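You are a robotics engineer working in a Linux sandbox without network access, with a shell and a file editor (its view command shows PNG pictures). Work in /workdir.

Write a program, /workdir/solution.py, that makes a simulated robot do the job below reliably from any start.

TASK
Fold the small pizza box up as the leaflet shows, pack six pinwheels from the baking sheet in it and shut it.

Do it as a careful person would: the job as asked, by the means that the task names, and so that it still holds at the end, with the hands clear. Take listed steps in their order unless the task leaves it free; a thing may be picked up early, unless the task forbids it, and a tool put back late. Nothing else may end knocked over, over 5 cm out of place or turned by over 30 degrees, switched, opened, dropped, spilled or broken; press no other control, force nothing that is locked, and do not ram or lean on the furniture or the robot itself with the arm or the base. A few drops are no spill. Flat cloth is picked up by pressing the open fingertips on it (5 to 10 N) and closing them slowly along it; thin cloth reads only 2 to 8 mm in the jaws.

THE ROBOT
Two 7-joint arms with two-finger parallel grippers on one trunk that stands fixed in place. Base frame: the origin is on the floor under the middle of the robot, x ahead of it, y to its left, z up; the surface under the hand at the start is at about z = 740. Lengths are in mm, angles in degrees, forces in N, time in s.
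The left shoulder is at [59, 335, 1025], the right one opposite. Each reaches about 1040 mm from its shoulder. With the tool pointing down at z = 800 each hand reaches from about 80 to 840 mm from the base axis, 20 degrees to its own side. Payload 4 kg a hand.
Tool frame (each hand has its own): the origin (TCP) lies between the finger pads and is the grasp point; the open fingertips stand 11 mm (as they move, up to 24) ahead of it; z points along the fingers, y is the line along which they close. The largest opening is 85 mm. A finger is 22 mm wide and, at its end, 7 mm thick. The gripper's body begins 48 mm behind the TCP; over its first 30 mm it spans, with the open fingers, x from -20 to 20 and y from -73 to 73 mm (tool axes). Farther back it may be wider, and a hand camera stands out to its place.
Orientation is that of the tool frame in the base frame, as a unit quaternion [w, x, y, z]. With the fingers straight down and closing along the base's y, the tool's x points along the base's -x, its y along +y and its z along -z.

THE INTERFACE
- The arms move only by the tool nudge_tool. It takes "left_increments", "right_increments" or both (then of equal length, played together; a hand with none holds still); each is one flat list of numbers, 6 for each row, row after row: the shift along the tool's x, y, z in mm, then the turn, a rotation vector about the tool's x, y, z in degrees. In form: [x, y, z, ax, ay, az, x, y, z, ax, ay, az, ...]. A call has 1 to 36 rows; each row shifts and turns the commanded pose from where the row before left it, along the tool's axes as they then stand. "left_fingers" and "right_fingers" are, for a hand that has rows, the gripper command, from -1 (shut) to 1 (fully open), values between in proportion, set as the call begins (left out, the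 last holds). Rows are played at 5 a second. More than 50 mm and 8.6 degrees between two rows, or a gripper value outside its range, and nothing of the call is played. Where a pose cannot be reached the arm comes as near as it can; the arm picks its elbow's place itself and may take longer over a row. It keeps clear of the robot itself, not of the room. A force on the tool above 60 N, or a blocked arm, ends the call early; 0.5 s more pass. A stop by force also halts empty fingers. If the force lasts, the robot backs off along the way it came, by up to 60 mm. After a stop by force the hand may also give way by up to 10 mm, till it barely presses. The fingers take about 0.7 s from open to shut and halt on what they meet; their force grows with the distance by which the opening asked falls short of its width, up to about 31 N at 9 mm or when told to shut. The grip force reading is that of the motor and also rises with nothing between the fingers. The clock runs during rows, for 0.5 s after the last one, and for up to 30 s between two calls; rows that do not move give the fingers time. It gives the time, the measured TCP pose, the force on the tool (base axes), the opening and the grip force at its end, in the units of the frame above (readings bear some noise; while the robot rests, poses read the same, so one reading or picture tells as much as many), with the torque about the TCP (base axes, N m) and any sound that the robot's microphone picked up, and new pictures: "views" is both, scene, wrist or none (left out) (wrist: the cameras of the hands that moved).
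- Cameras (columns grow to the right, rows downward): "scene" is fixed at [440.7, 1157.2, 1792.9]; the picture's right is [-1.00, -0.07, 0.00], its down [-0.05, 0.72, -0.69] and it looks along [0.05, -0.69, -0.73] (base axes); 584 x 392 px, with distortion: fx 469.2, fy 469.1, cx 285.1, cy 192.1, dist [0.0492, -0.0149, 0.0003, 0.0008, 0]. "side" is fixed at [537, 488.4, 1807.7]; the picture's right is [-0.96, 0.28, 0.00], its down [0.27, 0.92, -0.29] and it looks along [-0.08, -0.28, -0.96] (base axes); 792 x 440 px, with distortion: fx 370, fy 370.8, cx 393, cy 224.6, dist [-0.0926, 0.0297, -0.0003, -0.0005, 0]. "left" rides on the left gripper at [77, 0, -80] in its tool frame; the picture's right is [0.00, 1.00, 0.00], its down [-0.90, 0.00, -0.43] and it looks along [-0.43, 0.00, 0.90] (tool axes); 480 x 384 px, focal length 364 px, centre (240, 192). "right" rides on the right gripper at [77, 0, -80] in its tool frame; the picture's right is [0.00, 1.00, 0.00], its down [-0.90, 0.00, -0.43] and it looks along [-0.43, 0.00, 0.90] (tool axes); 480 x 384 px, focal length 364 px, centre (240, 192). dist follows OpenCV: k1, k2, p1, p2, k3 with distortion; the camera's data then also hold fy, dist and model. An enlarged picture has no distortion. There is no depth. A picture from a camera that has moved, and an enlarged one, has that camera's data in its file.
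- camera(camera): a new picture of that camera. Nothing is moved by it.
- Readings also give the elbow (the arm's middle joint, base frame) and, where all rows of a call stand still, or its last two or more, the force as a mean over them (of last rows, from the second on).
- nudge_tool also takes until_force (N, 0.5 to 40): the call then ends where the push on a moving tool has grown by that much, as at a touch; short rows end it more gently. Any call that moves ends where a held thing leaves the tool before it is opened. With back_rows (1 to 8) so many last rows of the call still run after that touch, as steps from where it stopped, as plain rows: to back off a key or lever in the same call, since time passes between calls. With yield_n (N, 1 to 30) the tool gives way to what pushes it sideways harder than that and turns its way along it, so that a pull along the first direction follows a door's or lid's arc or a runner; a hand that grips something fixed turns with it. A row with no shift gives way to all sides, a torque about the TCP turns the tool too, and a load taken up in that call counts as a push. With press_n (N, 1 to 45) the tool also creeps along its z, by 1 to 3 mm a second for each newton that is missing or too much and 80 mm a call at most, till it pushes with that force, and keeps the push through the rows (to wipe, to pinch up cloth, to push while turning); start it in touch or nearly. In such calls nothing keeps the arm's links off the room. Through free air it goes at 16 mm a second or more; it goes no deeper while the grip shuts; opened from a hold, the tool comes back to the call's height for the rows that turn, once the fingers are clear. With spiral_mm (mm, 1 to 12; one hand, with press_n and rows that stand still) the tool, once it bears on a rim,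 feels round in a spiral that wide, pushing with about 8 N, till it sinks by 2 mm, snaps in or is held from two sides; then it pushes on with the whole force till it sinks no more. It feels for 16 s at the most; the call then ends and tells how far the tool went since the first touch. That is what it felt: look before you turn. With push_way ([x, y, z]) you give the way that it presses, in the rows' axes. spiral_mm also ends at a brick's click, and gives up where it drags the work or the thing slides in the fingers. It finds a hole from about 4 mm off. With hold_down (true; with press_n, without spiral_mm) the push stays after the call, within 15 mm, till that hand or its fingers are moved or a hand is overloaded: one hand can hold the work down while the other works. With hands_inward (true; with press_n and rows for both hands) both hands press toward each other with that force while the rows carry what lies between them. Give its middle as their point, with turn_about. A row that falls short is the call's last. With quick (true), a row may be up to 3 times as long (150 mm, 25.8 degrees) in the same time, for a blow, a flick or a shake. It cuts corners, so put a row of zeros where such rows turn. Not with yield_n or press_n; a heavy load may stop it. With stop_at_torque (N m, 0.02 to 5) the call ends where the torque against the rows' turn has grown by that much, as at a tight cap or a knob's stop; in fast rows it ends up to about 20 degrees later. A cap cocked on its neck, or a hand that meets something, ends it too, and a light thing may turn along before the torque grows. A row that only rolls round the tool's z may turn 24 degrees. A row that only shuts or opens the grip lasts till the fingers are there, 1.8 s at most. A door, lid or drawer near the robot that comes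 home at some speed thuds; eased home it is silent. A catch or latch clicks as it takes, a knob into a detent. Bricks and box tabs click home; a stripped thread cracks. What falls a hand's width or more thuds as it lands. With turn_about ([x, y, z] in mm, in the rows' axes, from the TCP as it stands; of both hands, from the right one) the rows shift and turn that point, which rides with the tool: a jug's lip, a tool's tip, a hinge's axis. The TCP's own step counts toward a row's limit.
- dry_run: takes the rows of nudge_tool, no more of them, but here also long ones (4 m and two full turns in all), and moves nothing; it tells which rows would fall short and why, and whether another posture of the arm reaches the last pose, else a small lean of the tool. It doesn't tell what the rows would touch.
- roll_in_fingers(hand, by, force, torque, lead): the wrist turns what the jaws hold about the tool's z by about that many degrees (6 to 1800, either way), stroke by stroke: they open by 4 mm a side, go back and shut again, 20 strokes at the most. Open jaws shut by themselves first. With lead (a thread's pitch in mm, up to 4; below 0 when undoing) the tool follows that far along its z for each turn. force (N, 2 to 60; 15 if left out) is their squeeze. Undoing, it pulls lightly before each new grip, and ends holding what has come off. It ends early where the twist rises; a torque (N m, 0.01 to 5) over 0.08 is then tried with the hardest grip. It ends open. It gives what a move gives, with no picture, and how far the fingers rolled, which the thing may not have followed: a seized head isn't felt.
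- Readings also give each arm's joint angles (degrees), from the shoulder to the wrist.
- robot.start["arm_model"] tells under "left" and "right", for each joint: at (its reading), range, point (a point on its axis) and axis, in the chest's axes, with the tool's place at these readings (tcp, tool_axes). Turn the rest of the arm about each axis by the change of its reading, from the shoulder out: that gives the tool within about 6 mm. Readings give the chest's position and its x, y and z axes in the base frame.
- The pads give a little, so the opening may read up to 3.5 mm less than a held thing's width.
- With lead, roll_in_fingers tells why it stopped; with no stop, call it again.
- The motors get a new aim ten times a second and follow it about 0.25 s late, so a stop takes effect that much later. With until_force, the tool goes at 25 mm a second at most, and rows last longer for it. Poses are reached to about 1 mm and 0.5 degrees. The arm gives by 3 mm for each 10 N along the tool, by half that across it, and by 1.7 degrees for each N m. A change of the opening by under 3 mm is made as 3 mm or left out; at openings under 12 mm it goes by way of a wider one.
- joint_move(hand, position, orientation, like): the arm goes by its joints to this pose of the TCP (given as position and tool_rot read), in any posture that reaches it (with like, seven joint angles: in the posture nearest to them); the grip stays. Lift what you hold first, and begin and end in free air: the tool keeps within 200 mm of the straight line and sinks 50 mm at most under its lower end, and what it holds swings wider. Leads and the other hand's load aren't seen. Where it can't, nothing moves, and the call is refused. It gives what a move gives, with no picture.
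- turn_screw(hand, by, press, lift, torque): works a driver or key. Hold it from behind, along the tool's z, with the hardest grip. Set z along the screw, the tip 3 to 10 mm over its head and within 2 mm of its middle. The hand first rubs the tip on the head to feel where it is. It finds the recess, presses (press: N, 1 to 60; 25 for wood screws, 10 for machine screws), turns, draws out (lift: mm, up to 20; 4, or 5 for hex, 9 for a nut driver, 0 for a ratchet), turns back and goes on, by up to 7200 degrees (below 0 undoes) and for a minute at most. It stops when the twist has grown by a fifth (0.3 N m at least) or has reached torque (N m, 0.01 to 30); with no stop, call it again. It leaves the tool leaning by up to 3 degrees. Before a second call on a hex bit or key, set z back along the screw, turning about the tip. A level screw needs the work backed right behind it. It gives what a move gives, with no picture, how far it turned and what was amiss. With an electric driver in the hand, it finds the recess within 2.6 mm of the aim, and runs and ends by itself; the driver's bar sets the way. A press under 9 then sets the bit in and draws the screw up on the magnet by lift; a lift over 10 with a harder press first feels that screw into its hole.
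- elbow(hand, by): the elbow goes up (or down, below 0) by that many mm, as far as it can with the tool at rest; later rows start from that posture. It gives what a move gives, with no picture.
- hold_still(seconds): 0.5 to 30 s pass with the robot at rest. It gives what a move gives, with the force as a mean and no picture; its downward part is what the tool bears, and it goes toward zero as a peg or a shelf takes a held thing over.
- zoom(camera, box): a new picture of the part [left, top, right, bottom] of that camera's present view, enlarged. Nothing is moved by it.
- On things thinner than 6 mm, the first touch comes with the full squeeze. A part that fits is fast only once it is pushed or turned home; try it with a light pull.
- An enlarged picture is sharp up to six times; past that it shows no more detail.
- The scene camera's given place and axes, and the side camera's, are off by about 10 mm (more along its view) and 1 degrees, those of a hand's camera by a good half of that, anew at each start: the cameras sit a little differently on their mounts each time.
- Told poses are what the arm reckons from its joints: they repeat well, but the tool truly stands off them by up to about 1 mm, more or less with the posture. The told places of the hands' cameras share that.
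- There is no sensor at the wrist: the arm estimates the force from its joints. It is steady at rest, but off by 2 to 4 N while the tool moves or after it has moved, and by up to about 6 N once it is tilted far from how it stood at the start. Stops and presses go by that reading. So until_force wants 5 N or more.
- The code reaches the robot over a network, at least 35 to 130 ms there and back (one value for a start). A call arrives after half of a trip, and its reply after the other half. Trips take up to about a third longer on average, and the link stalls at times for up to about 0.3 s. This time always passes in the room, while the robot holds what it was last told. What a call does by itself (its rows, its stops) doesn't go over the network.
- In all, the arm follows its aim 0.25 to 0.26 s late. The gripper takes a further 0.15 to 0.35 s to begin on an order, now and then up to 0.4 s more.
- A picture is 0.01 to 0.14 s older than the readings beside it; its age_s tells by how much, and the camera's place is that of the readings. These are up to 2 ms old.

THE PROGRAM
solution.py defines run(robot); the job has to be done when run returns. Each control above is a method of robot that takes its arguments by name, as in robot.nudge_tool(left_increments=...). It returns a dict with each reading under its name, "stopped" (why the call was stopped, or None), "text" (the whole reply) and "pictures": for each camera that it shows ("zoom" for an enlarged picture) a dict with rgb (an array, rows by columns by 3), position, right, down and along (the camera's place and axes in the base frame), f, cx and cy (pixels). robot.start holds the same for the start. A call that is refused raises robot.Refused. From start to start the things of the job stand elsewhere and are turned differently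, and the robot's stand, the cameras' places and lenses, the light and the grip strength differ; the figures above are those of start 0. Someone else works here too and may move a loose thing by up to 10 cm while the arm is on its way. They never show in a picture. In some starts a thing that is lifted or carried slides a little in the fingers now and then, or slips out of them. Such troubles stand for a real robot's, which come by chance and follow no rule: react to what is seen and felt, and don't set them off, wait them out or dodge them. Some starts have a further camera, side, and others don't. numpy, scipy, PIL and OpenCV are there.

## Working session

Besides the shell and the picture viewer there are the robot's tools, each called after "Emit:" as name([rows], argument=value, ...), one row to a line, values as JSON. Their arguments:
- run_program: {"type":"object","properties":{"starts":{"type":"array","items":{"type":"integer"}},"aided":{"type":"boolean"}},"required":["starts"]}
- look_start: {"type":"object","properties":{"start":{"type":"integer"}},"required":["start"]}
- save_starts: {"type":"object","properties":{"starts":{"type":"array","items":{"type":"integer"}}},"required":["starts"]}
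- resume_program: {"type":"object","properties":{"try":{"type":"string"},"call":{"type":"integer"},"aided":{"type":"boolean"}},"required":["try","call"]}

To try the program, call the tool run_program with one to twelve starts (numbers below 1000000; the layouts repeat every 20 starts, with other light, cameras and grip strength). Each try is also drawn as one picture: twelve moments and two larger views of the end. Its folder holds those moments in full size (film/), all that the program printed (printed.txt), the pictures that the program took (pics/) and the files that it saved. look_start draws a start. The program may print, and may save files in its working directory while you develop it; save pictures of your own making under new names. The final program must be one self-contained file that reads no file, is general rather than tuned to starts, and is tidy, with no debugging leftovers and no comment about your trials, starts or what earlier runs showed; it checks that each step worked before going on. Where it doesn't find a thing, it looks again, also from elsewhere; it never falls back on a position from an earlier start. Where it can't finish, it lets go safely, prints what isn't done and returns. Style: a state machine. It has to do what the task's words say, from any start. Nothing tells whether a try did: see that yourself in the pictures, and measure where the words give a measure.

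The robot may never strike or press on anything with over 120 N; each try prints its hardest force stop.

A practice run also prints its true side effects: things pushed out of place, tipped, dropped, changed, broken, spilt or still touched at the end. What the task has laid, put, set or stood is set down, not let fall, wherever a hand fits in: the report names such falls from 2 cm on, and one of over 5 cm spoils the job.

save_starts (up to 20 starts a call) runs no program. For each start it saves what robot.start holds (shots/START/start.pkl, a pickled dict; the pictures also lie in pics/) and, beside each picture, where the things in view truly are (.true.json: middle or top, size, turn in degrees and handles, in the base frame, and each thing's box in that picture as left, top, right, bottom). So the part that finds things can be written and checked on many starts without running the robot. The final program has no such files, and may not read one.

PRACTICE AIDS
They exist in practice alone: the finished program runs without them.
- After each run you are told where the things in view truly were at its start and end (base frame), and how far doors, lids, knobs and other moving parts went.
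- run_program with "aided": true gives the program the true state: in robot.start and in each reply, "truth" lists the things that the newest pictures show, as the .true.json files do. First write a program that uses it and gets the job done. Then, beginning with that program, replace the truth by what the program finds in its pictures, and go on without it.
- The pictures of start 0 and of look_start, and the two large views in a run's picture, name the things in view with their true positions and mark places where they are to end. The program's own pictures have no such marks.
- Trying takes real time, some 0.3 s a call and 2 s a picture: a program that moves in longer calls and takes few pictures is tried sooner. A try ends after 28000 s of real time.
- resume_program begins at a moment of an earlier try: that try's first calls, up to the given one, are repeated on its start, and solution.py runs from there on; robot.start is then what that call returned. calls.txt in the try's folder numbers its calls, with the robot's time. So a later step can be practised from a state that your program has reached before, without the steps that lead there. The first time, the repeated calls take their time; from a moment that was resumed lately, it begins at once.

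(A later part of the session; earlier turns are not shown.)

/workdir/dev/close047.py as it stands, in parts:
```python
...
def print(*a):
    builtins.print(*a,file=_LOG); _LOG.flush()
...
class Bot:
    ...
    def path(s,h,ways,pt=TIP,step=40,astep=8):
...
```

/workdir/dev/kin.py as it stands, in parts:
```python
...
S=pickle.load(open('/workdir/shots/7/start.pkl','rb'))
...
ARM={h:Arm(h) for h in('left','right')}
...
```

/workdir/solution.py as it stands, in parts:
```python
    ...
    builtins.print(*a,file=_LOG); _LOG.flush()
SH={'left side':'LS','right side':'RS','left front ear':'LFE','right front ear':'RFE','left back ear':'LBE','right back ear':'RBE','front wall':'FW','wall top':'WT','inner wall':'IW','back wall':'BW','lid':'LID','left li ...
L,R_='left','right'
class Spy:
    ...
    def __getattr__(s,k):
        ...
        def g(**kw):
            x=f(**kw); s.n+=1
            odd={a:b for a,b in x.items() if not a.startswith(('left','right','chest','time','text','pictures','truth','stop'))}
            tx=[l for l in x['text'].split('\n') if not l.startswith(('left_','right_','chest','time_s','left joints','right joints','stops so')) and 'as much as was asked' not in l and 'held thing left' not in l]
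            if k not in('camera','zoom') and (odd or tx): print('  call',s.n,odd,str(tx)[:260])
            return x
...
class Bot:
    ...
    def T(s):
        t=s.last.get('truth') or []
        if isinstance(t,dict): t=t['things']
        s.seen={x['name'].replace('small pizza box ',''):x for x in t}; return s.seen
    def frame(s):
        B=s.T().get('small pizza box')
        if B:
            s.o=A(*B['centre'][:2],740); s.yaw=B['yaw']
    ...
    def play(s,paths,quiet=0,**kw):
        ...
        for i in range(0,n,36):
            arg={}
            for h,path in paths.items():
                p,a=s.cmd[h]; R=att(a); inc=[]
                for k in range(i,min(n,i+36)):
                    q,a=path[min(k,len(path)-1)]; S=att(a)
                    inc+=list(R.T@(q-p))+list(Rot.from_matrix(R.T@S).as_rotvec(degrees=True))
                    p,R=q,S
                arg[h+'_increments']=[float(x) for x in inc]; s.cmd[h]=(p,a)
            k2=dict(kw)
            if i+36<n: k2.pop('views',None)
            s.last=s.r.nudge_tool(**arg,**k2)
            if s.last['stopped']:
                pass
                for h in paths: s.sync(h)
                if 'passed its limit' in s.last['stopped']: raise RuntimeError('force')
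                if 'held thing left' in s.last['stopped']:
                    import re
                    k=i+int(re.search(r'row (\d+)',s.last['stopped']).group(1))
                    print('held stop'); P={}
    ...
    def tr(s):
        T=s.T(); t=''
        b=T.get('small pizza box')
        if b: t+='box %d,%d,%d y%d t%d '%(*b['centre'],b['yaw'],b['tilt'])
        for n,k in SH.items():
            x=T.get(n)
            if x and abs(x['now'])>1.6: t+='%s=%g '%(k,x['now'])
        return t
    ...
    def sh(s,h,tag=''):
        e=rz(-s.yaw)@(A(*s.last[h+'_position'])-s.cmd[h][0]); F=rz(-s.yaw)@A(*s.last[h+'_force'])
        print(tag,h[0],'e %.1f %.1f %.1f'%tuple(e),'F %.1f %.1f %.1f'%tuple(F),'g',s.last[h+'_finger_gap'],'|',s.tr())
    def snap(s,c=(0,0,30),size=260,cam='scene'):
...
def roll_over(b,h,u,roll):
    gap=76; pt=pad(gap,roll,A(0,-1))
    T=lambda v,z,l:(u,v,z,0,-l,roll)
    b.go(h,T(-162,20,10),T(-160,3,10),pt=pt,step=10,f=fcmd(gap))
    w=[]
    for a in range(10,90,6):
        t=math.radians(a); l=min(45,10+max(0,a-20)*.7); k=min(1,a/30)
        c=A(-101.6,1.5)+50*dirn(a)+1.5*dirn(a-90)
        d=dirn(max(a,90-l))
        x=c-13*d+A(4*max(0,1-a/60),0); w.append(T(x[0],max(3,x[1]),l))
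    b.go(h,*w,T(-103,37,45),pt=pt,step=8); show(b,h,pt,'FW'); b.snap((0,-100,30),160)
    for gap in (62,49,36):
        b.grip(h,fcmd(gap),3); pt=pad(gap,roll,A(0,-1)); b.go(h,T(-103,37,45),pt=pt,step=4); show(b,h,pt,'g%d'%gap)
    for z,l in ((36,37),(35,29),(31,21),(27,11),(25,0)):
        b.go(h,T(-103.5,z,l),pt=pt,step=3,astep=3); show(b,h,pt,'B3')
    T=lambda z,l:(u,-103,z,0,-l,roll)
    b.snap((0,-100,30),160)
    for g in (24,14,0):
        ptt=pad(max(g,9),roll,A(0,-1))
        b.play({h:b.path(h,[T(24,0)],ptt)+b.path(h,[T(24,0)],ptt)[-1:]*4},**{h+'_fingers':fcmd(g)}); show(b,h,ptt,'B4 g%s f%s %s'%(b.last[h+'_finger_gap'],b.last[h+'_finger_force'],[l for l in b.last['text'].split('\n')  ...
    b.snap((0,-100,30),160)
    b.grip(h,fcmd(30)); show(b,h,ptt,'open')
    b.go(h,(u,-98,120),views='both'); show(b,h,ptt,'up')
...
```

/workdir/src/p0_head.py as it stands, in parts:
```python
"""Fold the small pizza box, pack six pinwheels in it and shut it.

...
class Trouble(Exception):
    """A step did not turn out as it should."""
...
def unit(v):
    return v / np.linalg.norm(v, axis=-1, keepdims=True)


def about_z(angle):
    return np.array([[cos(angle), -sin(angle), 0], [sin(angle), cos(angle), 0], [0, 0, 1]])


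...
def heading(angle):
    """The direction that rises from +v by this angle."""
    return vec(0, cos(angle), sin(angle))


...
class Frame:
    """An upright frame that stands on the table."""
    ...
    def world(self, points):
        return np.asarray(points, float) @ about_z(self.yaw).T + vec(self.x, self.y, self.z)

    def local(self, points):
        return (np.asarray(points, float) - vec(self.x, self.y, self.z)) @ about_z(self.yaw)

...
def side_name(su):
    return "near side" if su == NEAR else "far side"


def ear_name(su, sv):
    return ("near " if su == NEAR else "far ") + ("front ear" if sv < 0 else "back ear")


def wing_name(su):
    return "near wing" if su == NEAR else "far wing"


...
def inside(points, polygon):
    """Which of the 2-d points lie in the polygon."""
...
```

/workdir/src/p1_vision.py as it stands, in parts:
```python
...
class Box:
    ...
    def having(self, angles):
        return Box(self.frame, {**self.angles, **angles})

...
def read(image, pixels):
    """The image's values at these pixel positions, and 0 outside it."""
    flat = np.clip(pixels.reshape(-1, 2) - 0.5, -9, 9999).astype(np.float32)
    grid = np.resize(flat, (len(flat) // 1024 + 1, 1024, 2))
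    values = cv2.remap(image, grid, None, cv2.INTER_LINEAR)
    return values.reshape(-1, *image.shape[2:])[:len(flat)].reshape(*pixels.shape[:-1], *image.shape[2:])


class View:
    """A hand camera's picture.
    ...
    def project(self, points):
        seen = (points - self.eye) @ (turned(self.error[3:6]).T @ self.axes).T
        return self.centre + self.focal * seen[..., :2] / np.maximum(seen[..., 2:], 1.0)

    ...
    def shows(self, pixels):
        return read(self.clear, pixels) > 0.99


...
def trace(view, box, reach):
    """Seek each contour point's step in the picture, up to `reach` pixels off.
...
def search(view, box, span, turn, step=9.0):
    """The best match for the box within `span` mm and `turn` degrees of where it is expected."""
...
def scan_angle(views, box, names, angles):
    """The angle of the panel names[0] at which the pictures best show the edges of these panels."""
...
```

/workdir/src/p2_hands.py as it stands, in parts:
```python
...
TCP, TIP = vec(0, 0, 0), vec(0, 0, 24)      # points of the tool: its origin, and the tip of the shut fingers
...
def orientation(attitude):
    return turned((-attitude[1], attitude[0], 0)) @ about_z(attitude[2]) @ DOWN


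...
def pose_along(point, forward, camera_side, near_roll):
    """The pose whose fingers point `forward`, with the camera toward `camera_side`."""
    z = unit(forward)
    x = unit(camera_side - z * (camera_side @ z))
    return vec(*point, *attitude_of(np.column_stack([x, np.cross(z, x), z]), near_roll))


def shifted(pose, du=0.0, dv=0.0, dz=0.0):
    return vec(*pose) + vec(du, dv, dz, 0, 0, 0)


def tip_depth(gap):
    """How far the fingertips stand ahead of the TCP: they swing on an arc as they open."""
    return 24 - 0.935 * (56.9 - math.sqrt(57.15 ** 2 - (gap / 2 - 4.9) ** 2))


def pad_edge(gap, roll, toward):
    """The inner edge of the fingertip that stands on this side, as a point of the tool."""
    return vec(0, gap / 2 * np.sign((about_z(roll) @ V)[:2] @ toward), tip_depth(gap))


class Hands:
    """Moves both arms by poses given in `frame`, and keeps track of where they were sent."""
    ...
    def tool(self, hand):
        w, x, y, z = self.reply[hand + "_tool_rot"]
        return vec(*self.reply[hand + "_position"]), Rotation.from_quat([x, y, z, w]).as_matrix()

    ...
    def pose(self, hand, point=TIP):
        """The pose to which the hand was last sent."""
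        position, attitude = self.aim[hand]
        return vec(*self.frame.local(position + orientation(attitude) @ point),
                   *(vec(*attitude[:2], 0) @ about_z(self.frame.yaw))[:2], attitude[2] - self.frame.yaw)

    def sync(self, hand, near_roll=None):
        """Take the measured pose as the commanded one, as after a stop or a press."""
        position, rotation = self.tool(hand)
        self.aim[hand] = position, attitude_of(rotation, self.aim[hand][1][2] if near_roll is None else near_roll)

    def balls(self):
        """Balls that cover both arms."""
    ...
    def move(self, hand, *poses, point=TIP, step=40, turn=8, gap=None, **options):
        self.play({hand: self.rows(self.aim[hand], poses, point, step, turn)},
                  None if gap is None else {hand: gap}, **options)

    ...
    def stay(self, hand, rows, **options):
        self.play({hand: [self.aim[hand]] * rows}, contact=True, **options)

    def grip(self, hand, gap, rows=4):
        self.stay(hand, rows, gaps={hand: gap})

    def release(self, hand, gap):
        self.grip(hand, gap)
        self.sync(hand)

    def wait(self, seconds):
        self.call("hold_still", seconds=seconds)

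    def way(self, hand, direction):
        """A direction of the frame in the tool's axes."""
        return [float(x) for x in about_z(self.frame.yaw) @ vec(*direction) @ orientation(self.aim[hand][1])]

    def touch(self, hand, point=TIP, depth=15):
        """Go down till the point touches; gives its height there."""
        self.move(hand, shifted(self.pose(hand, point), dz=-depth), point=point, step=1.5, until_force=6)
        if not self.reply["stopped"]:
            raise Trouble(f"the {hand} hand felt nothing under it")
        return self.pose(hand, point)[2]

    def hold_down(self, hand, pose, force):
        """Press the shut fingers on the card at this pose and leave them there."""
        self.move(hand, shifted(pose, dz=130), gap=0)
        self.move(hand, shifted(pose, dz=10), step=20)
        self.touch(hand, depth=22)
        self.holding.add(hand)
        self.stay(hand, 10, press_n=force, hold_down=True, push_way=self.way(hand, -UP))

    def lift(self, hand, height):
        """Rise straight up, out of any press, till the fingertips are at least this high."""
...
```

```bash
cd /workdir; python3 - <<'E'
s=open('/workdir/src/p2_hands.py').read()
old=s[s.index('        self.move(hand, shifted(self.pose(hand, point), dz=-depth)'):s.index('    def hold_down')]
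s=s.replace(old,'''        position, attitude = self.aim[hand]
        self.move(hand, shifted(self.pose(hand, point), dz=-depth), point=point, step=1.5, until_force=6)
        if not self.reply["stopped"]:
            raise Trouble(f"the {hand} hand felt nothing under it")
        self.aim[hand] = vec(*position[:2], self.aim[hand][0][2]), attitude
        return self.pose(hand, point)[2]

''')
open('/workdir/src/p2_hands.py','w').write(s)
E
cat > src/p3_fold.py <<'E'


# ---------------------------------------------------------------- folding strokes

def scoop(hands, hand, edge, outward, roll, push, rise, gap=60, clear=8):
    """Lift a flat edge off the table: press a pad against it and draw it up by friction.

    The other hand must hold the blank down.  Tells whether the edge came along.
    """
    edge, outward = vec(*edge), vec(*outward)
    point = pad_edge(gap, roll, outward)

    def at(distance, z):
        return vec(*(edge + distance * outward), z, *(5 * outward), roll)

    def resistance():
        return hands.force(hand)[:2] @ outward

    def beyond():
        return (hands.measured(hand, point)[:2] - edge) @ outward

    hands.move(hand, at(clear, 110), point=point, gap=gap)
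    hands.move(hand, at(clear, 7), point=point, step=20)
    table = hands.touch(hand, point)
    hands.move(hand, at(2, table - 1.5), point=point, step=2, contact=True)
    for force in (9, push):
        hands.stay(hand, 6, press_n=force, push_way=hands.way(hand, (*(-0.97 * outward), -0.25)))
    caught = beyond() > -12 and resistance() > push - 6
    if caught:
        hands.move(hand, shifted(hands.pose(hand, point), dz=rise + 3), point=point, step=1.2, contact=True,
                   press_n=push, push_way=hands.way(hand, (*-outward, 0)))
    back = max(8 - beyond(), 0) * outward + 0.35 * resistance() * outward
    hands.move(hand, shifted(hands.pose(hand, point), *back, 0 if caught else 10), point=point, step=8, contact=True)
    hands.sync(hand)
    return caught


def overfold(hands, hand, hinge, outward, length, roll, angle, lean, dwell, first=12):
    """Slip a fingertip under a raised edge and fold its panel to `angle`, so that the crease takes a set."""
    hinge, outward, lean, gap = vec(*hinge), vec(*outward), vec(*lean), 60
    point = pad_edge(gap, roll, outward)

    def at(distance, z, leaning=0.0):
        return vec(*(hinge + distance * outward), z, *(5 * outward + leaning * lean), roll)

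    def bearing(a):
        leaning = np.clip((a - 70) / 50, 0, 1)
        if a < 80:
            return at(length * cos(a) + HALF_CARD * sin(a) - 5 * (80 - a) / 70,
                      max(2, HALF_CARD + length * sin(a) - 12), leaning)
        return at((length - 12) * cos(a) + HALF_CARD * sin(a),
                  (length - 12) * sin(a) + HALF_CARD * (1 - cos(a)), leaning)

    if hands.pose(hand)[2] > 100:
        hands.move(hand, at(length + 8, 110), point=point, gap=gap)
    hands.move(hand, at(length + 8, 15), point=point, step=20, gap=gap)
    hands.move(hand, at(length + 8, 2), *map(bearing, [*range(first, angle, 7), angle]),
               point=point, step=8, contact=True)
    hands.wait(dwell)
    hands.move(hand, *map(bearing, range(angle - 12, int(0.55 * angle) - 12, -12)), point=point, step=12)
    clear = shifted(hands.pose(hand, point), *(4 * outward))
    hands.move(hand, clear, shifted(clear, dz=70), point=point)


def fold_ear(hands, hand, su, sv, roll, side_angle, angle, dwell):
    """Circle the hinge of a standing side's ear with the shut fingers."""
    hinge = vec(su * (SIDE_HINGE + 28 * cos(side_angle) / sin(side_angle)), sv * EAR_HINGE)

    def at(a, off=0, z=16):
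        along, outward = vec(-su * sin(a), sv * cos(a)), vec(su * cos(a), sv * sin(a))
        wide, thick = abs(about_z(roll)[:2, :2].T @ outward)
        half = max(11 * wide + 6.5 * thick, 6.5 * wide + 13 * thick)
        return vec(*(hinge + 40 * along + (HALF_CARD + half + off) * outward), z, 0, 8 if sv > 0 else -5, roll)

    hands.move(hand, at(0, 8, 110), gap=0)
    hands.move(hand, at(0, 8), step=25)
    hands.move(hand, *map(at, [*range(0, angle, 10), angle]), step=9)
    hands.wait(dwell)
    hands.move(hand, *map(at, range(angle - 15, 70, -15)), at(75, 3), at(75, 3, 100), step=16)


def straighten_side(hands, su):
    """Push a side past upright again: folding its ear draws it outward."""
    def at(distance, z):
        return vec(su * (SIDE_HINGE + distance), -70, z, 0, -5, -90)

    hands.move(RIGHT, at(28, 100), at(28, 38), at(12, 38), step=10)
    hands.wait(1)
    hands.move(RIGHT, at(28, 38), at(28, 100), step=15)


def front_finger(gap):
    return pad_edge(gap, 0, vec(0, -1))


def at_front(v, z, lean):
    return vec(0, v, z, 0, lean, 0)


def raise_front_wall(hands):
    """Slip one finger under the front wall and stand it up; the other finger ends over the inner wall."""
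    point, poses = front_finger(76), []
    for a in range(10, 90, 6):
        lean = min(45, 10 + 0.7 * max(0, a - 20))
        corner = vec(0, FRONT_HINGE, HALF_CARD) + 50 * heading(180 - a) + HALF_CARD * heading(270 - a)
        _, v, z = corner - 13 * heading(180 - max(a, 90 - lean)) + 4 * max(0, 1 - a / 60) * V
        poses.append(at_front(v, max(3, z), -lean))
    hands.move(RIGHT, at_front(-162, 20, -10), point=point, step=15, gap=76)
    hands.move(RIGHT, at_front(-160, 3, -10), *poses, at_front(-103, 37, -45), point=point, step=8)


def roll_inner_wall(hands):
    """Astride the front wall, roll the inner wall over the ears and down to the floor."""
    for gap in (62, 49, 36):
        hands.grip(RIGHT, gap, 3)
        hands.move(RIGHT, at_front(-103, 37, -45), point=front_finger(gap), step=4)
    hands.move(RIGHT, *[at_front(-103.5, z, lean) for z, lean in ((36, -37), (35, -29), (31, -21), (27, -11), (25, 0))],
               point=front_finger(36), step=3, turn=3)
    hands.grip(RIGHT, 27, 3)
    hands.move(RIGHT, at_front(-103.5, 23, 0), at_front(-109, 23, 12), point=front_finger(27), turn=2)
    hands.grip(RIGHT, 0)
    for lean in (12, 8, 4, 0, -4):
        hands.move(RIGHT, at_front(-103.5 - 0.46 * max(lean, 0), 23, lean), point=front_finger(hands.gap(RIGHT)),
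                   turn=1.5, contact=True)
        if lean < 12 and hands.gap(RIGHT) < 11:
            return
    raise Trouble("the inner wall did not go down")


def seat_tabs(hands):
    """Pinch the double wall and rock the hand, so that the inner pad draws the tabs into their slots."""
    point = front_finger(9.2)
    hands.release(RIGHT, 16)
    hands.move(RIGHT, at_front(-103.5, 19, 0), point=point, turn=3)
    hands.grip(RIGHT, 0, 5)
    hands.move(RIGHT, *[at_front(-103.5 - 0.3 * lean, 17, lean) for lean in (5, 10, 15)],
               point=point, turn=1.5, contact=True)
    hands.move(RIGHT, at_front(-103.5, 19, 0), point=point, turn=2, contact=True)


PINCH_Z = 23.0


def pinch_front(hands, hand, roll):
    """Take the locked front wall between the pads."""
    pose = vec(0, DOUBLE_WALL, PINCH_Z, 0, 0, roll)
    hands.move(hand, shifted(pose, dz=75), gap=36)
    hands.move(hand, pose, step=15)
    hands.grip(hand, 0, 5)
    if not 6 < hands.gap(hand) < 13:
        raise Trouble("the front wall is not between the fingers")


def tip_tray(hands, slide):
    """Holding the front wall, stand the tray on its back edge: this folds the back wall, with the lid lying flat."""
    most = 88

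    def at(tilt, moved):
        hinge = vec(0, BACK_HINGE - moved, HALF_CARD - 0.08 * min(tilt, 10))
        point = hinge - (BACK_HINGE - DOUBLE_WALL) * heading(-tilt) + (PINCH_Z - HALF_CARD) * heading(90 - tilt)
        return vec(*point, 0, tilt, 180)

    hands.move(LEFT, *[at(tilt, slide * tilt / most) for tilt in range(2, most + 1, 2)], step=10)
    hands.wait(4)
    hands.move(LEFT, *[at(tilt, slide) for tilt in range(most - 4, -1, -4)], step=16)


def lid_axes(wall, lid=0.0):
    """The lid's hinge, the way along the lid and the way out of its inner face."""
    return vec(0, BACK_HINGE, HALF_CARD) + WALL_HEIGHT * heading(wall), heading(wall + lid), heading(wall + lid + 90)


def twist_in_fork(hands, at, angle, dwell):
    """Turn the nearly shut fingers, a panel between them, along at(a), and let it spring back."""
    hands.grip(LEFT, 6, 5)
    hands.move(LEFT, *[at(a, a / angle) for a in range(12, angle + 1, 6)], turn=6)
    hands.wait(dwell)
    rest = int(0.55 * angle)
    hands.move(LEFT, *[at(a, (a - rest) / (angle - rest)) for a in range(angle - 8, rest, -8)])
    hands.release(LEFT, 22)
    return rest


def fold_wing(hands, su, slope):
    """Fold a wing of the open lid, which rests at this slope."""
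    roll = 180 if su == FAR else 0

    def at(a, lifted, along=150, out=27):
        hinge, length, face = lid_axes(slope + 11 * min(1, 3 * lifted))
        wing, tilt = su * cos(a) * U + sin(a) * face, 0.375 * a
        point = hinge + su * WING_HINGE * U + along * length + out * wing
        return pose_along(point, -cos(tilt) * length - sin(tilt) * wing, wing, roll - su * a)

    start = at(0, 0, 250)
    hands.move(LEFT, vec(*start[:2], 300, 0, 30, roll), start, gap=70)
    hands.move(LEFT, at(0, 0, 155), step=20)
    end = at(twist_in_fork(hands, at, 126, 5), 0, 210, 67)
    hands.move(LEFT, end, vec(*end[:2], 300, 0, 30, end[5]))


def fold_flap(hands, slope):
    """Fold the flap of the open lid, which rests at this slope."""
    def at(a, lowered, out=11):
        hinge, length, face = lid_axes(slope - 5 * min(1, 1.3 * lowered))
        flap = cos(a) * length + sin(a) * face
        return pose_along(hinge + LID_LENGTH * length + out * flap, -flap, U, 180)

    start = at(10, 0, 80)
    hands.move(LEFT, vec(*start[:2], 300, 0, 30, 180), start, gap=70)
    hands.move(LEFT, at(10, 0, 16), step=20)
    hands.move(LEFT, at(twist_in_fork(hands, at, 120, 5), 0, 110))


# ---------------------------------------------------------------- poses for shutting

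def astride_corner(su, raised, lean, along, out=0.0, behind=0.0, gap=60):
    """One finger behind the lid, which is raised by this angle, and the other outside its wing."""
    hinge, length, face = lid_axes(min(raised, 90), max(raised - 90, 0))
    attitude = vec(*lean, 235 if su == FAR else -55)
    rotation = orientation(attitude)
    sy = np.sign(su * rotation[0, 1])
    inner, outer = ([rotation @ vec(x, side * gap / 2, tip_depth(gap)) for x in (-11, 11)] for side in (-sy, sy))
    inner, outer = max(inner, key=lambda p: p @ face), min(outer, key=lambda p: su * p[0])
    point = hinge + along * length - (HALF_CARD + behind) * face - inner
    depth = (point + outer - hinge) @ face + behind
    point[0] = su * (WING_HINGE + HALF_CARD - depth * sin(7) + out) - outer[0]
    return vec(*point, *attitude)


def astride_flap(lid, flap, out=0.0, above=0.0, gap=36):
    """One finger on the lid and the other in front of its flap."""
    hinge, length, face = lid_axes(90, lid)
    attitude = vec(0, -15, 0)
    inner, outer = (orientation(attitude) @ vec(0, side * gap / 2, tip_depth(gap)) for side in (1, -1))
    front = sin(flap) * length - cos(flap) * face
    v, z = np.linalg.solve([face[1:], front[1:]], [(hinge - inner) @ face - HALF_CARD - above,
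                                                   (hinge + LID_LENGTH * length - outer) @ front + HALF_CARD + out])
    return vec(0, v, z, *attitude)


def on_lid(lid, u, along, attitude):
    """The shut fingers resting on the lid."""
    hinge, length, face = lid_axes(90, lid)
    rotation = orientation(attitude)
    corner = max(rotation @ vec(x, y, 0) @ face for x in (-11, 11) for y in (-6.5, 6.5))
    return vec(*(hinge + u * U + along * length - (HALF_CARD + corner) * face - rotation @ TIP), *attitude)
E
cat > dev/reach.py <<'E'
import sys; sys.path.insert(0,'/workdir/dev')
for _p in ('p0_head','p1_vision','p2_hands','p3_fold'): exec(open(f'/workdir/src/{_p}.py').read())
import kin
class Rec(Hands):
    def __init__(s):
        s.frame=Frame(); s.aim={LEFT:(vec(0,100,1050),vec(0,0,180)),RIGHT:(vec(0,-200,1050),vec(0,0,0))}; s.log=[]; s.tag=''; s.holding=set(); s.reply={'stopped':'x'}
    def play(s,paths,gaps=None,contact=False,**o):
        for h,p in paths.items():
            if h not in s.new: s.log+=[(s.tag,h,q,a) for q,a in p[::3]+p[-1:]]
            s.new.discard(h); s.aim[h]=p[-1]
    def call(s,*a,**k): pass
    def sync(s,*a): pass
    def gap(s,h): return 9
    def force(s,h): return vec(0,0,0)
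    def measured(s,h,p=TIP): return s.pose(h,p)[:3]
    def touch(s,h,point=TIP,depth=0): return 0
    def T(s,t): s.tag=t; s.new={LEFT,RIGHT}
H=Rec()
H.T('hold R'); H.hold_down(RIGHT,vec(-40,-40,3,-10,-30,-20),40)
H.T('far side'); scoop(H,LEFT,(146,-10),(1,0),270,16,28); overfold(H,LEFT,(96.5,-10),(1,0),49.6,270,152,(8,15),1)
H.T('hold L'); H.hold_down(LEFT,vec(30,20,3,10,30,270),40)
H.T('near side'); scoop(H,RIGHT,(-146,0),(-1,0),-90,16,28); overfold(H,RIGHT,(-96.5,0),(-1,0),49.6,-90,152,(-8,-15),1)
for su in(-1,1): H.T('ear%d'%su); fold_ear(H,RIGHT,su,-1,-90,84,138,1)
H.T('front'); scoop(H,RIGHT,(12,-204),(0,-1),0,15,36); raise_front_wall(H); roll_inner_wall(H); seat_tabs(H)
for su in(-1,1): H.T('bear%d'%su); fold_ear(H,LEFT,su,1,270,88,150,1)
H.T('tip'); pinch_front(H,LEFT,180); tip_tray(H,60)
n1=len(H.log)
for su in(-1,1): H.T('wing%d'%su); fold_wing(H,su,29)
H.T('flap'); fold_flap(H,29)
H.T('raise'); H.move(LEFT,astride_corner(1,29,(0,55),250,30,32),point=TCP); H.move(LEFT,astride_corner(1,29,(0,55),158,30,32),*[astride_corner(1,D,(8*(D-30)/70,min(55,90-D+(D-30)*.28)),158,22) for D in range(30,95,4)],point=TCP)
H.T('R in'); H.move(RIGHT,astride_corner(-1,94,(-8,-14),250,25,12),point=TCP); H.move(RIGHT,astride_corner(-1,94,(-8,-14),158),point=TCP)
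SH={h:kin.ARM[h].pt[1] for h in(LEFT,RIGHT)}
def margin(log,fr):
    out={}
    for tag,h,q,a in log:
        R=about_z(fr.yaw)@orientation(a); p=fr.world(q-vec(0,0,740)); w=p-309.5*R[:,2]; S=vec(59,335 if h==LEFT else -335,1025)
        d=np.linalg.norm(w-S); m=min(728-d,d-250)
        if m>0:
            n=(w-S)/d; x=(421**2-314**2+d*d)/(2*d); r=math.sqrt(max(421**2-x*x,0)); e1=unit(UP-n*n[2]); e2=np.cross(n,e1)
            ps=np.radians(np.arange(-120,121,10)); E=S+x*n+r*(np.cos(ps)[:,None]*e1+np.sin(ps)[:,None]*e2)
            ok=(E[:,2]>880)&(E[:,1]*np.sign(S[1])>120)|(abs(ps)<.1)
            q6=np.degrees(np.arccos(np.clip(unit(w-E)@R[:,2],-1,1)))[ok].min(); m=min(m,(115-q6)*4)
        out[tag]=min(out.get(tag,999),m)
    return out
if __name__=='__main__':
  for name,log,ys in(('blank',H.log[:n1],range(50,351,50)),('tray',H.log[n1:],range(0,251,50))):
    print(name)
    for x in (380,420,460,500,560):
        row=[]
        for y in ys:
            o=margin(log,Frame(x,y,0)); k=min(o,key=o.get); row.append('%4d %-9s'%(o[k],k))
        print(x,'|'.join(row))
  for fr in (Frame(460,178,0),Frame(430,260,0),Frame(430,260,15),Frame(430,260,-15)): print(fr,{k:int(v) for k,v in margin(H.log[:n1],fr).items()})
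  for fr in (Frame(460,118,0),Frame(430,190,0),Frame(430,190,15),Frame(430,190,-15)): print(fr,{k:int(v) for k,v in margin(H.log[n1:],fr).items()})
E
python3 dev/reach.py
```

```text
blank
380  -17 bear-1   | -33 bear-1   | -39 bear-1   | -34 bear-1   | -17 bear-1   |   7 bear-1   | -14 front    
420   18 bear-1   |   3 bear-1   |  -1 bear-1   |   3 bear-1   |  17 bear-1   |  10 front    | -33 front    
460   54 bear-1   |  42 bear-1   |  37 bear-1   |  41 bear-1   |  30 front    | -10 front    | -52 front    
500   50 far side |  71 far side |  67 ear1     |  42 ear1     |   7 front    | -32 front    | -74 front    
560   -2 far side |  16 far side |  16 ear1     |  -7 ear1     | -33 ear1     | -69 front    |-108 front    
tray
380  -37 wing-1   | -11 wing-1   |  19 wing-1   |  52 wing-1   |  46 wing1    |  -2 wing1    
420   -8 wing-1   |  14 wing-1   |  43 wing-1   |  67 wing1    |  27 wing1    |  -4 wing1    
460   22 wing-1   |  43 wing-1   |  69 wing1    |  37 wing1    |  -6 wing1    | -31 wing1    
500   55 wing-1   |  65 wing1    |  37 wing1    |   6 wing1    | -25 wing1    | -59 wing1    
560   27 raise    |  13 wing1    | -12 wing1    | -40 wing1    | -71 wing1    |-103 wing1    
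Frame(x=460, y=178, yaw=0, z=740.0) {'hold R': 183, 'far side': 133, 'hold L': 228, 'near side': 136, 'ear-1': 195, 'ear1': 86, 'front': 88, 'bear-1': 38, 'bear1': 189, 'tip': 163}
Frame(x=430, y=260, yaw=0, z=740.0) {'hold R': 227, 'far side': 179, 'hold L': 219, 'near side': 78, 'ear-1': 147, 'ear1': 61, 'front': 39, 'bear-1': 30, 'bear1': 185, 'tip': 140}
Frame(x=430, y=260, yaw=15, z=740.0) {'hold R': 217, 'far side': 187, 'hold L': 174, 'near side': 101, 'ear-1': 140, 'ear1': 8, 'front': 36, 'bear-1': -22, 'bear1': 150, 'tip': 103}
Frame(x=430, y=260, yaw=-15, z=740.0) {'hold R': 227, 'far side': 179, 'hold L': 187, 'near side': 41, 'ear-1': 143, 'ear1': 102, 'front': 41, 'bear-1': 86, 'bear1': 172, 'tip': 103}
Frame(x=460, y=118, yaw=0, z=740.0) {'wing-1': 80, 'wing1': 58, 'flap': 123, 'raise': 85, 'R in': 118}
Frame(x=430, y=190, yaw=0, z=740.0) {'wing-1': 87, 'wing1': 31, 'flap': 83, 'raise': 59, 'R in': 74}
Frame(x=430, y=190, yaw=15, z=740.0) {'wing-1': 18, 'wing1': 53, 'flap': 100, 'raise': 150, 'R in': 101}
Frame(x=430, y=190, yaw=-15, z=740.0) {'wing-1': 12, 'wing1': -58, 'flap': -5, 'raise': -30, 'R in': 43}
```

```bash
cd /workdir; python3 - <<'E'
s=open('/workdir/src/p3_fold.py').read()
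s=s.replace("def fold_ear(hands, hand, su, sv, roll, side_angle, angle, dwell):","def fold_ear(hands, hand, su, sv, attitude, side_angle, angle, dwell):")
s=s.replace("abs(about_z(roll)[:2, :2].T @ outward)","abs(outward @ about_z(attitude[2])[:2, :2])")
s=s.replace("z, 0, 8 if sv > 0 else -5, roll)","z, *attitude)")
open('/workdir/src/p3_fold.py','w').write(s)
s=open('/workdir/dev/reach.py').read()
s=s.replace("su,-1,-90,84","su,-1,(0,-5,-90),84").replace("su,1,270,88","su,1,(10*(su<0),8,270),88")
open('/workdir/dev/reach.py','w').write(s)
E
cat > src/p1b_table.py <<'E'


# ---------------------------------------------------------------- seeing the table

MAP_CORNER, MAP_SHAPE, MAP_STEP = vec(120, -300), (160, 240), 5.0


def card_colour(view, box):
    """The colour of the box's floor, which is white."""
    u, v = np.meshgrid(np.arange(-85, 86, 10), np.arange(-85, 86, 10))
    pixels = view.project(box.frame.world(np.stack([u, v, np.full_like(u, 3)], -1).reshape(-1, 3)))
    pixels = pixels[view.shows(pixels)]
    return np.median(read(view.rgb, pixels), axis=0) if len(pixels) > 20 else vec(200, 200, 200)


def room_on_table(views, box):
    """A map of the distance to whatever is not bare table, apart from the blank; below 0 inside it."""
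    cells = MAP_CORNER + MAP_STEP * np.indices(MAP_SHAPE).reshape(2, -1).T
    points = np.column_stack([cells, np.full(len(cells), box.frame.z)])
    bare = np.zeros(len(cells), bool)
    for view in views:
        pixels = view.project(points)
        red, green, blue = (read(view.rgb, pixels) / card_colour(view, box)).T
        bare |= view.shows(pixels) & (green > 1.07 * red) & (green > blue) & (green > 0.1)
    bare = cv2.morphologyEx(bare.reshape(MAP_SHAPE).astype(np.uint8), cv2.MORPH_OPEN, np.ones((3, 3)))
    flat = box.frame.local(points)[:, :2]
    blank = np.any([inside(flat, panel.outline) for panel in BLANK.values()], axis=0).reshape(MAP_SHAPE)
    blank = cv2.dilate(blank.astype(np.uint8), np.ones((3, 3)))
    blank[:np.argmax(bare.sum(axis=1) >= 8)] = 0
    free = cv2.morphologyEx(bare | blank, cv2.MORPH_CLOSE, np.ones((3, 3)))
    return MAP_STEP * (cv2.distanceTransform(free, cv2.DIST_L2, 3) - cv2.distanceTransform(1 - free, cv2.DIST_L2, 3))


def place_cost(room, frame):
    """How badly the blank would lie here, for the arms' reach and for the room that the hands need."""
    needs = np.array([(-165, 0, 12), (-146, -150, 5), (-146, 150, 5), (-135, 320, 0), (-80, 384, 5), (80, 384, 10),
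                      *[(u, -207, 18) for u in range(-90, 91, 30)], (0, -220, 20), (146, -156, 18),
                      *[(175, v, 30) for v in range(-160, 161, 40)], *[(150, v, 25) for v in range(200, 341, 35)]])
    cells = (frame.world(needs * vec(1, 1, 0))[:, :2] - MAP_CORNER) / MAP_STEP
    lack = np.maximum(needs[:, 2] - read(room, cells[:, ::-1] + 0.5), 0)
    awkward = ((frame.x - 455) / 30) ** 2 + ((frame.y - 185) / 45) ** 2 + (frame.yaw / 5) ** 2
    return awkward + (lack.max() / 4) ** 2 + np.sum((lack / 12) ** 2)


def best_place(room, z):
    return min((Frame(x, y, yaw, z) for x in range(380, 601, 5) for y in range(80, 331, 10)
                for yaw in range(-12, 13, 3)), key=lambda frame: place_cost(room, frame))
E
cat > src/p4_job.py <<'E'


# ---------------------------------------------------------------- the job

SIDES = (FAR, NEAR)
LID_PANELS = ["back wall", "lid", "flap", wing_name(NEAR), wing_name(FAR)]
FRONT_PANELS = ["front wall", "wall top", "inner wall"]
LOCKED = {"front wall": 89.5, "wall top": 79.5, "inner wall": 100.0,
          **{side_name(su): 88.8 for su in SIDES}, **{ear_name(su, -1): 89.6 for su in SIDES}}


class Job:
    """A state machine.  Each state does a step, checks it and names the next state.

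    A state that raises Trouble is entered again after the hands have let go;
    it measures what is done already and does only the rest.
    """

    TRIES = 4

    def __init__(self, robot):
        self.hands = Hands(robot)
        self.errors = {LEFT: np.zeros(7), RIGHT: np.zeros(7)}
        self.box = Box(Frame(430, 200))
        self.room = None

    def run(self, state="find_blank"):
        failures = 0
        while state != "done":
            try:
                state, failures = getattr(self, state)(), 0
            except Trouble as trouble:
                failures += 1
                print(f"{state}: {trouble}")
                self.let_go()
                if failures == self.TRIES:
                    print(f"Not done: {state.replace('_', ' ')} and the steps after it.")
                    return
        print("The box is folded, packed with six pinwheels and shut.")

    def let_go(self):
        """Open both hands a little and take them up, as far as that goes."""
        for hand in (LEFT, RIGHT):
            try:
                if hand not in self.hands.holding:
                    self.hands.release(hand, min(WIDE, self.hands.gap(hand) + 20))
                self.hands.lift(hand, 280)
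            except Trouble as trouble:
                print(f"letting go: {trouble}")

    def park(self, hand):
        """Take a hand out of the other's way."""
        self.hands.lift(hand, 130)
        roll = self.hands.pose(hand)[5]
        self.hands.move(hand, vec(0, 300, 330, 5, 10, roll) if hand == LEFT else vec(-20, -330, 260, 0, -10, roll))

    # looking

    def believe(self, box):
        self.box, self.hands.frame = box, box.frame

    def picture(self, hand):
        self.hands.stay(hand, 1)
        shot = self.hands.call("camera", camera=hand)["pictures"][hand]
        return View(shot, self.errors[hand], self.hands.balls())

    def picture_from(self, hand, pose):
        self.hands.lift(hand, 130)
        self.hands.move(hand, pose, gap=WIDE)
        return self.picture(hand)

    def sight(self, views, unsure):
        """Fit the box to the pictures; `unsure` gives, for some lists of panels, the first one's likely angles."""
        best = None
        for lost in (False, True):
            box = search(views[-1], self.box, 135, 36) if lost else self.box
            loose = {name: 2.0 for name, angle in box.angles.items() if angle}
            box = fit(views, box, loose, reaches=(12, 8, 5)).box
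            for names, (low, high) in unsure:
                box = box.having({names[0]: scan_angle(views, box, names, np.arange(low, high + 1, 2.0))})
                loose[names[0]] = 5.0
            seen = fit(views, box, loose, reaches=(8, 5, 3, 3, 2))
            if best is None or seen.share > best.share:
                best = seen
            if best.good and best.share > 0.75:
                break
        return best

    def look(self, hand, pose, *unsure):
        """Find the box again, and the angles of the panels in `unsure`; looks from elsewhere if need be."""
        views = []
        for du, dv, dz in ((0, 0, 0), (-40, -30, 30), (30, 20, 50)):
            views.append(self.picture_from(hand, shifted(pose, du, dv, dz)))
            seen = self.sight(views[-2:], unsure)
            if seen.good and all(max(seen.panel_shares.get(name, 0) for name in names) > 0.4 for names, _ in unsure):
                self.believe(seen.box)
                return
        raise Trouble("the box could not be made out")

    def calibrate(self, hand, poses):
        """Picture the flat blank from several sides, and fit its place together with the camera's errors."""
        views = [self.picture_from(hand, pose) for pose in poses]
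        self.errors[hand][:] = 0
        seen = fit(views, self.box, cameras=[self.errors[hand]], reaches=(20, 14, 10, 8, 5, 3, 3, 2))
        if min(fit([view], seen.box, reaches=(2,)).share for view in views) < 0.7:
            self.errors[hand][:] = 0
            raise Trouble(f"the {hand} camera's pictures of the blank disagree")
        self.believe(seen.box)
        return views

    # states

    def find_blank(self):
        self.hands.frame = Frame()
        self.hands.move(RIGHT, vec(450, -330, 300, 0, 0, 0))
        for x, y in ((430, 270), (430, 80), (430, 460), (560, 270), (330, 270)):
            view = self.picture_from(LEFT, vec(x, y, 420, 12, 0, 0))
            seen = fit([view], search(view, Box(Frame(x, y - 70)), 220, 60), reaches=(14, 10, 8, 6))
            if seen.share > 0.45 and seen.spread < 1:
                break
        else:
            raise Trouble("no blank in sight")
        self.believe(seen.box)
        views = [view, *self.calibrate(LEFT, [vec(0, -80, 300, 5, 0, 30), vec(30, 230, 270, 0, 0, 180),
                                              vec(30, 40, 350, 0, 0, 270), vec(20, -60, 230, 0, 0, 180)])]
        self.room = room_on_table(views, self.box)
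        return "place_blank"

    def place_blank(self):
        """Slide the blank to where both arms reach all of it."""
        hands, goal = self.hands, best_place(self.room, self.box.frame.z)
        over = vec(10, 60, 300, 0, 0, 180)
        for _ in range(4):
            self.look(LEFT, over)
            if place_cost(self.room, self.box.frame) < place_cost(self.room, goal) + 1:
                self.calibrate(RIGHT, [vec(-10, -90, 270, 0, -15, -20), vec(-10, -60, 220, 0, -20, -110),
                                       vec(20, -100, 250, 0, -12, -190)]) if self.park(LEFT) is None else None
                return "fold_sides"
            point, spot = vec(0, 0, tip_depth(WIDE)), vec(0, 70, 3, 0, 0, 180)
            hands.move(LEFT, shifted(spot, dz=60), shifted(spot, dz=10), point=point, step=25)
            spot[2] = hands.touch(LEFT, point, 22)
            hands.frame = goal
            hands.holding.add(LEFT)
            hands.move(LEFT, spot, point=point, step=4, turn=1.2, contact=True, press_n=8)
            hands.lift(LEFT, 130)
            self.believe(Box(goal))
        raise Trouble("the blank would not slide")

    def hold_floor(self, hand):
        if hand not in self.hands.holding:
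            self.hands.lift(hand, 130)
            pose = vec(30, 20, 3, 10, 30, 270) if hand == LEFT else vec(-40, -40, 3, -10, -30, -20)
            self.hands.hold_down(hand, pose, 40)

    def fold_sides(self):
        for su in SIDES:
            hand, holder, roll = (LEFT, RIGHT, 270) if su == FAR else (RIGHT, LEFT, -90)
            name, outward, v = side_name(su), (su, 0), -10 if su == FAR else 0
            over = vec(40, 60, 260, 0, 5, roll) if su == FAR else vec(-50, -70, 260, 0, -15, roll)
            unsure = [name, ear_name(su, -1), ear_name(su, 1)], (0, 100)
            self.park(hand)
            self.hold_floor(holder)
            for _ in range(6):
                self.look(hand, over, unsure)
                if self.box.angle(name) > 80:
                    break
                if self.box.angle(name) < 6:
                    scoop(self.hands, hand, (su * (SIDE_HINGE + SIDE_HEIGHT), v), outward, roll, 16, 28)
                    self.box = self.box.having({name: 10})
                else:
                    overfold(self.hands, hand, (su * SIDE_HINGE, v), outward, SIDE_HEIGHT, roll, 152,
                             (8 * su, 15 * su), 10)
                    self.box = self.box.having({name: 83})
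            else:
                raise Trouble(f"the {name} does not stand")
        return "fold_front_ears"

    def fold_front_ears(self):
        over = vec(-20, -110, 250, 0, -12, -90)
        self.park(RIGHT) if LEFT not in self.hands.holding else None
        self.hold_floor(LEFT)
        for su in (NEAR, FAR):
            name = ear_name(su, -1)
            for angle in (138, 144, 150, None):
                self.look(RIGHT, over, ([name], (-6, 110)))
                if self.box.angle(name) > 72:
                    break
                if angle is None:
                    raise Trouble(f"the {name} does not stay in")
                fold_ear(self.hands, RIGHT, su, -1, (0, -5, -90), self.box.angle(side_name(su)), angle, 7)
                straighten_side(self.hands, su)
                self.box = self.box.having({name: 80})
        return "fold_front_wall"

    def fold_front_wall(self):
        hands, over = self.hands, vec(0, -150, 230, 0, -10, 0)
        self.hold_floor(LEFT)
        for _ in range(8):
            self.look(RIGHT, over, (FRONT_PANELS[1:], (0, 80)), (FRONT_PANELS, (0, 70)))
            wall, top = self.box.angle("front wall"), self.box.angle("wall top")
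            if wall > 8:
                break
            if top < 4:
                scoop(hands, RIGHT, (12, INNER_EDGE), (0, -1), 0, 15, 36)
                self.box = self.box.having({"wall top": 9})
            elif top < 45:
                overfold(hands, RIGHT, (12, TOP_HINGE), (0, -1), TOP_HINGE - INNER_EDGE, 0, 116, (0, -8), 7, first=8)
                self.box = self.box.having({"wall top": 57, "inner wall": 3})
            else:
                scoop(hands, RIGHT, (12, -152.5), (0, -1), 0, 15, 32, gap=76, clear=34)
                self.box = self.box.having({"front wall": 18})
        else:
            raise Trouble("the front wall does not come off the table")
        hands.move(RIGHT, at_front(-162, 110, -10), point=front_finger(76), gap=76)
        raise_front_wall(hands)
        hands.clicks = 0
        roll_inner_wall(hands)
        for _ in range(3):
            if hands.clicks < 2:
                seat_tabs(hands)
        hands.release(RIGHT, 30)
        if hands.clicks < 2:
            raise Trouble("the tabs did not click home")
        self.box = self.box.having(LOCKED)
        self.look(RIGHT, vec(0, -90, 230, 0, -10, 0))
        return "fold_back_ears"

    def fold_back_ears(self):
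        over = vec(10, 120, 250, 5, 5, 270)
        self.hands.lift(LEFT, 130)
        self.look(LEFT, over)
        pinch_front(self.hands, RIGHT, 0)
        for su in SIDES:
            name = ear_name(su, 1)
            for angle in (150, 154, 158, None):
                self.look(LEFT, over, ([name], (-6, 110)))
                if self.box.angle(name) > 80:
                    break
                if angle is None:
                    raise Trouble(f"the {name} does not stay in")
                fold_ear(self.hands, LEFT, su, 1, (10 if su == NEAR else 0, 8, 270), 88.8, angle, 5)
                self.box = self.box.having({name: 87})
        self.hands.release(RIGHT, 36)
        return "fold_back_wall"

    def fold_back_wall(self):
        hands = self.hands
        self.park(RIGHT)
        self.look(LEFT, vec(10, 0, 260, 0, 0, 180), (LID_PANELS, (0, 60)))
        slide = float(np.clip(self.box.frame.y - 125, 20, 95))
        pinch_front(hands, LEFT, 180)
        tip_tray(hands, slide)
        hands.release(LEFT, 36)
        x, y, _ = self.box.frame.world(-slide * V)
        self.believe(Box(replace(self.box.frame, x=x, y=y), {**self.box.angles, "back wall": 29}))
        hands.lift(LEFT, 300)
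        self.look(LEFT, vec(20, 130, 350, 0, 0, 180), (LID_PANELS, (0, 60)))
        if self.box.angle("back wall") < 15:
            raise Trouble("the back wall lies flat again")
        return "fold_lid_edges"

    def fold_lid_edges(self):
        over = vec(20, 210, 380, 0, 0, 180)
        self.hands.move(RIGHT, vec(0, DOUBLE_WALL, 150, 0, 0, 0))
        pinch_front(self.hands, RIGHT, 0)
        for name, su in ((wing_name(FAR), FAR), (wing_name(NEAR), NEAR), ("flap", 0)):
            for tried in range(3):
                self.look(LEFT, over, ([name], (-6, 100)))
                if self.box.angle(name) > 55:
                    break
                if tried == 2:
                    raise Trouble(f"the {name} does not stay folded")
                slope = self.box.angle("back wall") + self.box.angle("lid")
                if su:
                    fold_wing(self.hands, su, slope)
                else:
                    fold_flap(self.hands, slope)
                self.box = self.box.having({name: 68})
        self.hands.release(RIGHT, 36)
        self.hands.lift(RIGHT, 130)
        return "done"


def run(robot):
    Job(robot).run()
E
cat > dev/wrap.py <<'E'


# ======================= DEV WRAPPER =======================
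import builtins, json as _json, pickle as _pickle, time as _time, traceback as _tb
_LOG=open('log.txt','w')
def print(*a): builtins.print(*a,file=_LOG); _LOG.flush()
_SH={'left side':'near side','right side':'far side','left front ear':'near front ear','right front ear':'far front ear','left back ear':'near back ear','right back ear':'far back ear','left lid wing':'near wing','right lid wing':'far wing','lid flap':'flap'}
def _ab(n): return ''.join(w[0] for w in n.split()).upper() if ' ' in n else n[:3].upper()
class Spy:
    def __init__(s,r): s._r=r; s.start=r.start; s.n=BASE; s.Refused=r.Refused; s.T={}; s.P=[]; s.trace=open('trace.txt','w'); s.t=0
    def __getattr__(s,k):
        f=getattr(s._r,k)
        def g(**kw):
            if PEEK and k=='nudge_tool' and s.peek: kw['views']='scene'
            x=f(**kw); s.n+=1; s.t=x.get('time_s',s.t)
            t=x.get('truth')
            if t is not None:
                t=t['things'] if isinstance(t,dict) else t
                s.T={_SH.get(n,n):y for y in t for n in[y['name'].replace('small pizza box ','')]}; s.P=[y for y in t if y['name']=='pinwheel']
            if x.get('heard'): print('  heard',s.n,x['heard'])
            if x.get('stopped') and 'as much as' not in x['stopped']: print('  stop',s.n,x['stopped'][:110])
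            hs=[h for h in(LEFT,RIGHT) if h+'_increments' in kw]
            line='%d %s t%.0f '%(s.n,k[:5],s.t)
            for h in hs:
                H=JOB.hands; old=H.reply; H.reply={**old,**x}
                line+='%s tip %.1f %.1f %.1f'%(h[0],*H.measured(h))+' F %.0f %.0f %.0f'%tuple(H.force(h))+' g%.1f f%.0f e%.0f '%(H.gap(h),x[h+'_finger_force'],np.linalg.norm(H.aim[h][0]-H.tool(h)[0])); H.reply=old
            tx=[l for l in x['text'].split('\n') if not l.startswith(('left_','right_','chest','time_s','left joints','right joints','stops so')) and 'as much as was asked' not in l] if k!='camera' else ''
            builtins.print(line,s.tr() if t is not None else '',str(tx)[:200] if tx else '',file=s.trace); s.trace.flush()
            return x
        return g
    peek=False
    def tr(s):
        b=s.T.get('small pizza box')
        return ('box %d,%d,%d y%d t%d '%(*b['centre'],b['yaw'],b['tilt']) if b else '')+' '.join('%s=%.0f'%(_ab(n),y['now']) for n,y in s.T.items() if 'now' in y and abs(y['now'])>1.6)
_VIEWS=[]
def _dump():
    with open('views.pkl','wb') as f: _pickle.dump(_VIEWS,f)
_pic=Job.picture
def _picture(self,hand):
    v=_pic(self,hand); S=self.hands.robot
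    v.id=len(_VIEWS); _VIEWS.append(dict(n=S.n,hand=hand,shot={**self.hands.reply['pictures'][hand],'rgb':cv2.imencode('.png',self.hands.reply['pictures'][hand]['rgb'])[1]},balls=self.hands.balls(),error=self.errors[hand].copy(),box=(vars(self.box.frame).copy(),dict(self.box.angles)),T=S.T,P=S.P)); return v
Job.picture=_picture
def _cmp(self,box,names):
    S=self.hands.robot; b=S.T.get('small pizza box'); f=box.frame
    t='%.1f %.1f %.1f'%(f.x,f.y,f.yaw)+(' d(%.0f %.0f %.0f)'%(f.x-b['centre'][0],f.y-b['centre'][1],f.yaw-b['yaw']) if b else '')
    for n in BLANK:
        tr=S.T.get(n,{}).get('now')
        if n in names or (tr is not None and abs(tr-box.angle(n))>4): t+=' %s=%.0f/%s'%(_ab(n),box.angle(n),'?' if tr is None else '%.0f'%tr)
    return t
_sight=Job.sight
def _s(self,views,unsure,**k):
    r=_sight(self,views,unsure,**k); _VIEWS[views[-1].id]['unsure']=unsure
    print(' v%d c%d %s %.2f %.2f'%(views[-1].id,self.hands.robot.n,_VIEWS[views[-1].id]['hand'][0],r.share,r.spread),_cmp(self,r.box,[n[0] for n,_ in unsure])); return r
Job.sight=_s
_cal=Job.calibrate
def _c(self,hand,poses):
    r=_cal(self,hand,poses); print(' cal',hand,self.errors[hand].round(2),_cmp(self,self.box,[])); return r
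Job.calibrate=_c
def _state(name):
    f=getattr(Job,name)
    def g(self):
        S=self.hands.robot; print('==',name,'call',S.n,'t%.0f real%.0f'%(S.t,_time.time()-_T0)); _dump()
        st={k:v for k,v in vars(self).items() if k not in('hands','box')}
        with open('state_%d.pkl'%S.n,'wb') as o: _pickle.dump(dict(state=name,job=st,box=(vars(self.box.frame),self.box.angles),aim=self.hands.aim,holding=self.hands.holding),o)
        if name==STOP: return 'done'
        S.peek=name in PEEK
        return f(self)
    setattr(Job,name,g)
for _n in('find_blank','place_blank','calibrate_right','fold_sides','fold_front_ears','fold_front_wall','fold_back_ears','fold_back_wall','fold_lid_edges','pack','shut_wings','shut_flap','check'):
    if hasattr(Job,_n): _state(_n)
_T0=_time.time()
def run(robot):
    global JOB
    JOB=Job(Spy(robot)); st='find_blank'
    if RESUME:
        import base64,zlib
        d=_pickle.loads(zlib.decompress(base64.b64decode(RESUME))); st=d['state']; vars(JOB).update(d['job']); JOB.believe(Box(Frame(**d['box'][0]),d['box'][1])); JOB.hands.aim=d['aim']; JOB.hands.holding=d['holding']
    try: JOB.run(st)
    except Exception: print(_tb.format_exc()[-700:])
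    finally: _dump(); print('end call',JOB.hands.robot.n,'t%.0f real%.0f'%(JOB.hands.robot.t,_time.time()-_T0))
E
cat > dev/build.py <<'E'
#!/usr/bin/env python3
# build.py [final] [stop=STATE] [peek=a,b] [resume=RUN:CALL]
import sys,glob,base64,zlib
a=dict((x.split('=')+[''])[:2] for x in sys.argv[1:])
s=''.join(open(f).read() for f in sorted(glob.glob('/workdir/src/p*.py'),key=lambda f:f.replace('_',' ')))
if 'final' not in a:
    R,base=None,0
    if 'resume' in a:
        r,base=a['resume'].split(':'); d=glob.glob(f'/workdir/runs/{int(r):03d}_*')[0]
        R=base64.b64encode(zlib.compress(open(f'{d}/state_{base}.pkl','rb').read())).decode(); print(d,base)
    s+='\nSTOP=%r; PEEK=%r; BASE=%s; RESUME=%r\n'%(a.get('stop'),[x for x in a.get('peek','').split(',') if x],base,R)+open('/workdir/dev/wrap.py').read()
open('/workdir/solution.py','w').write(s); compile(s,'s','exec')
E
chmod +x dev/build.py; dev/build.py
```

```text
(no output)
```

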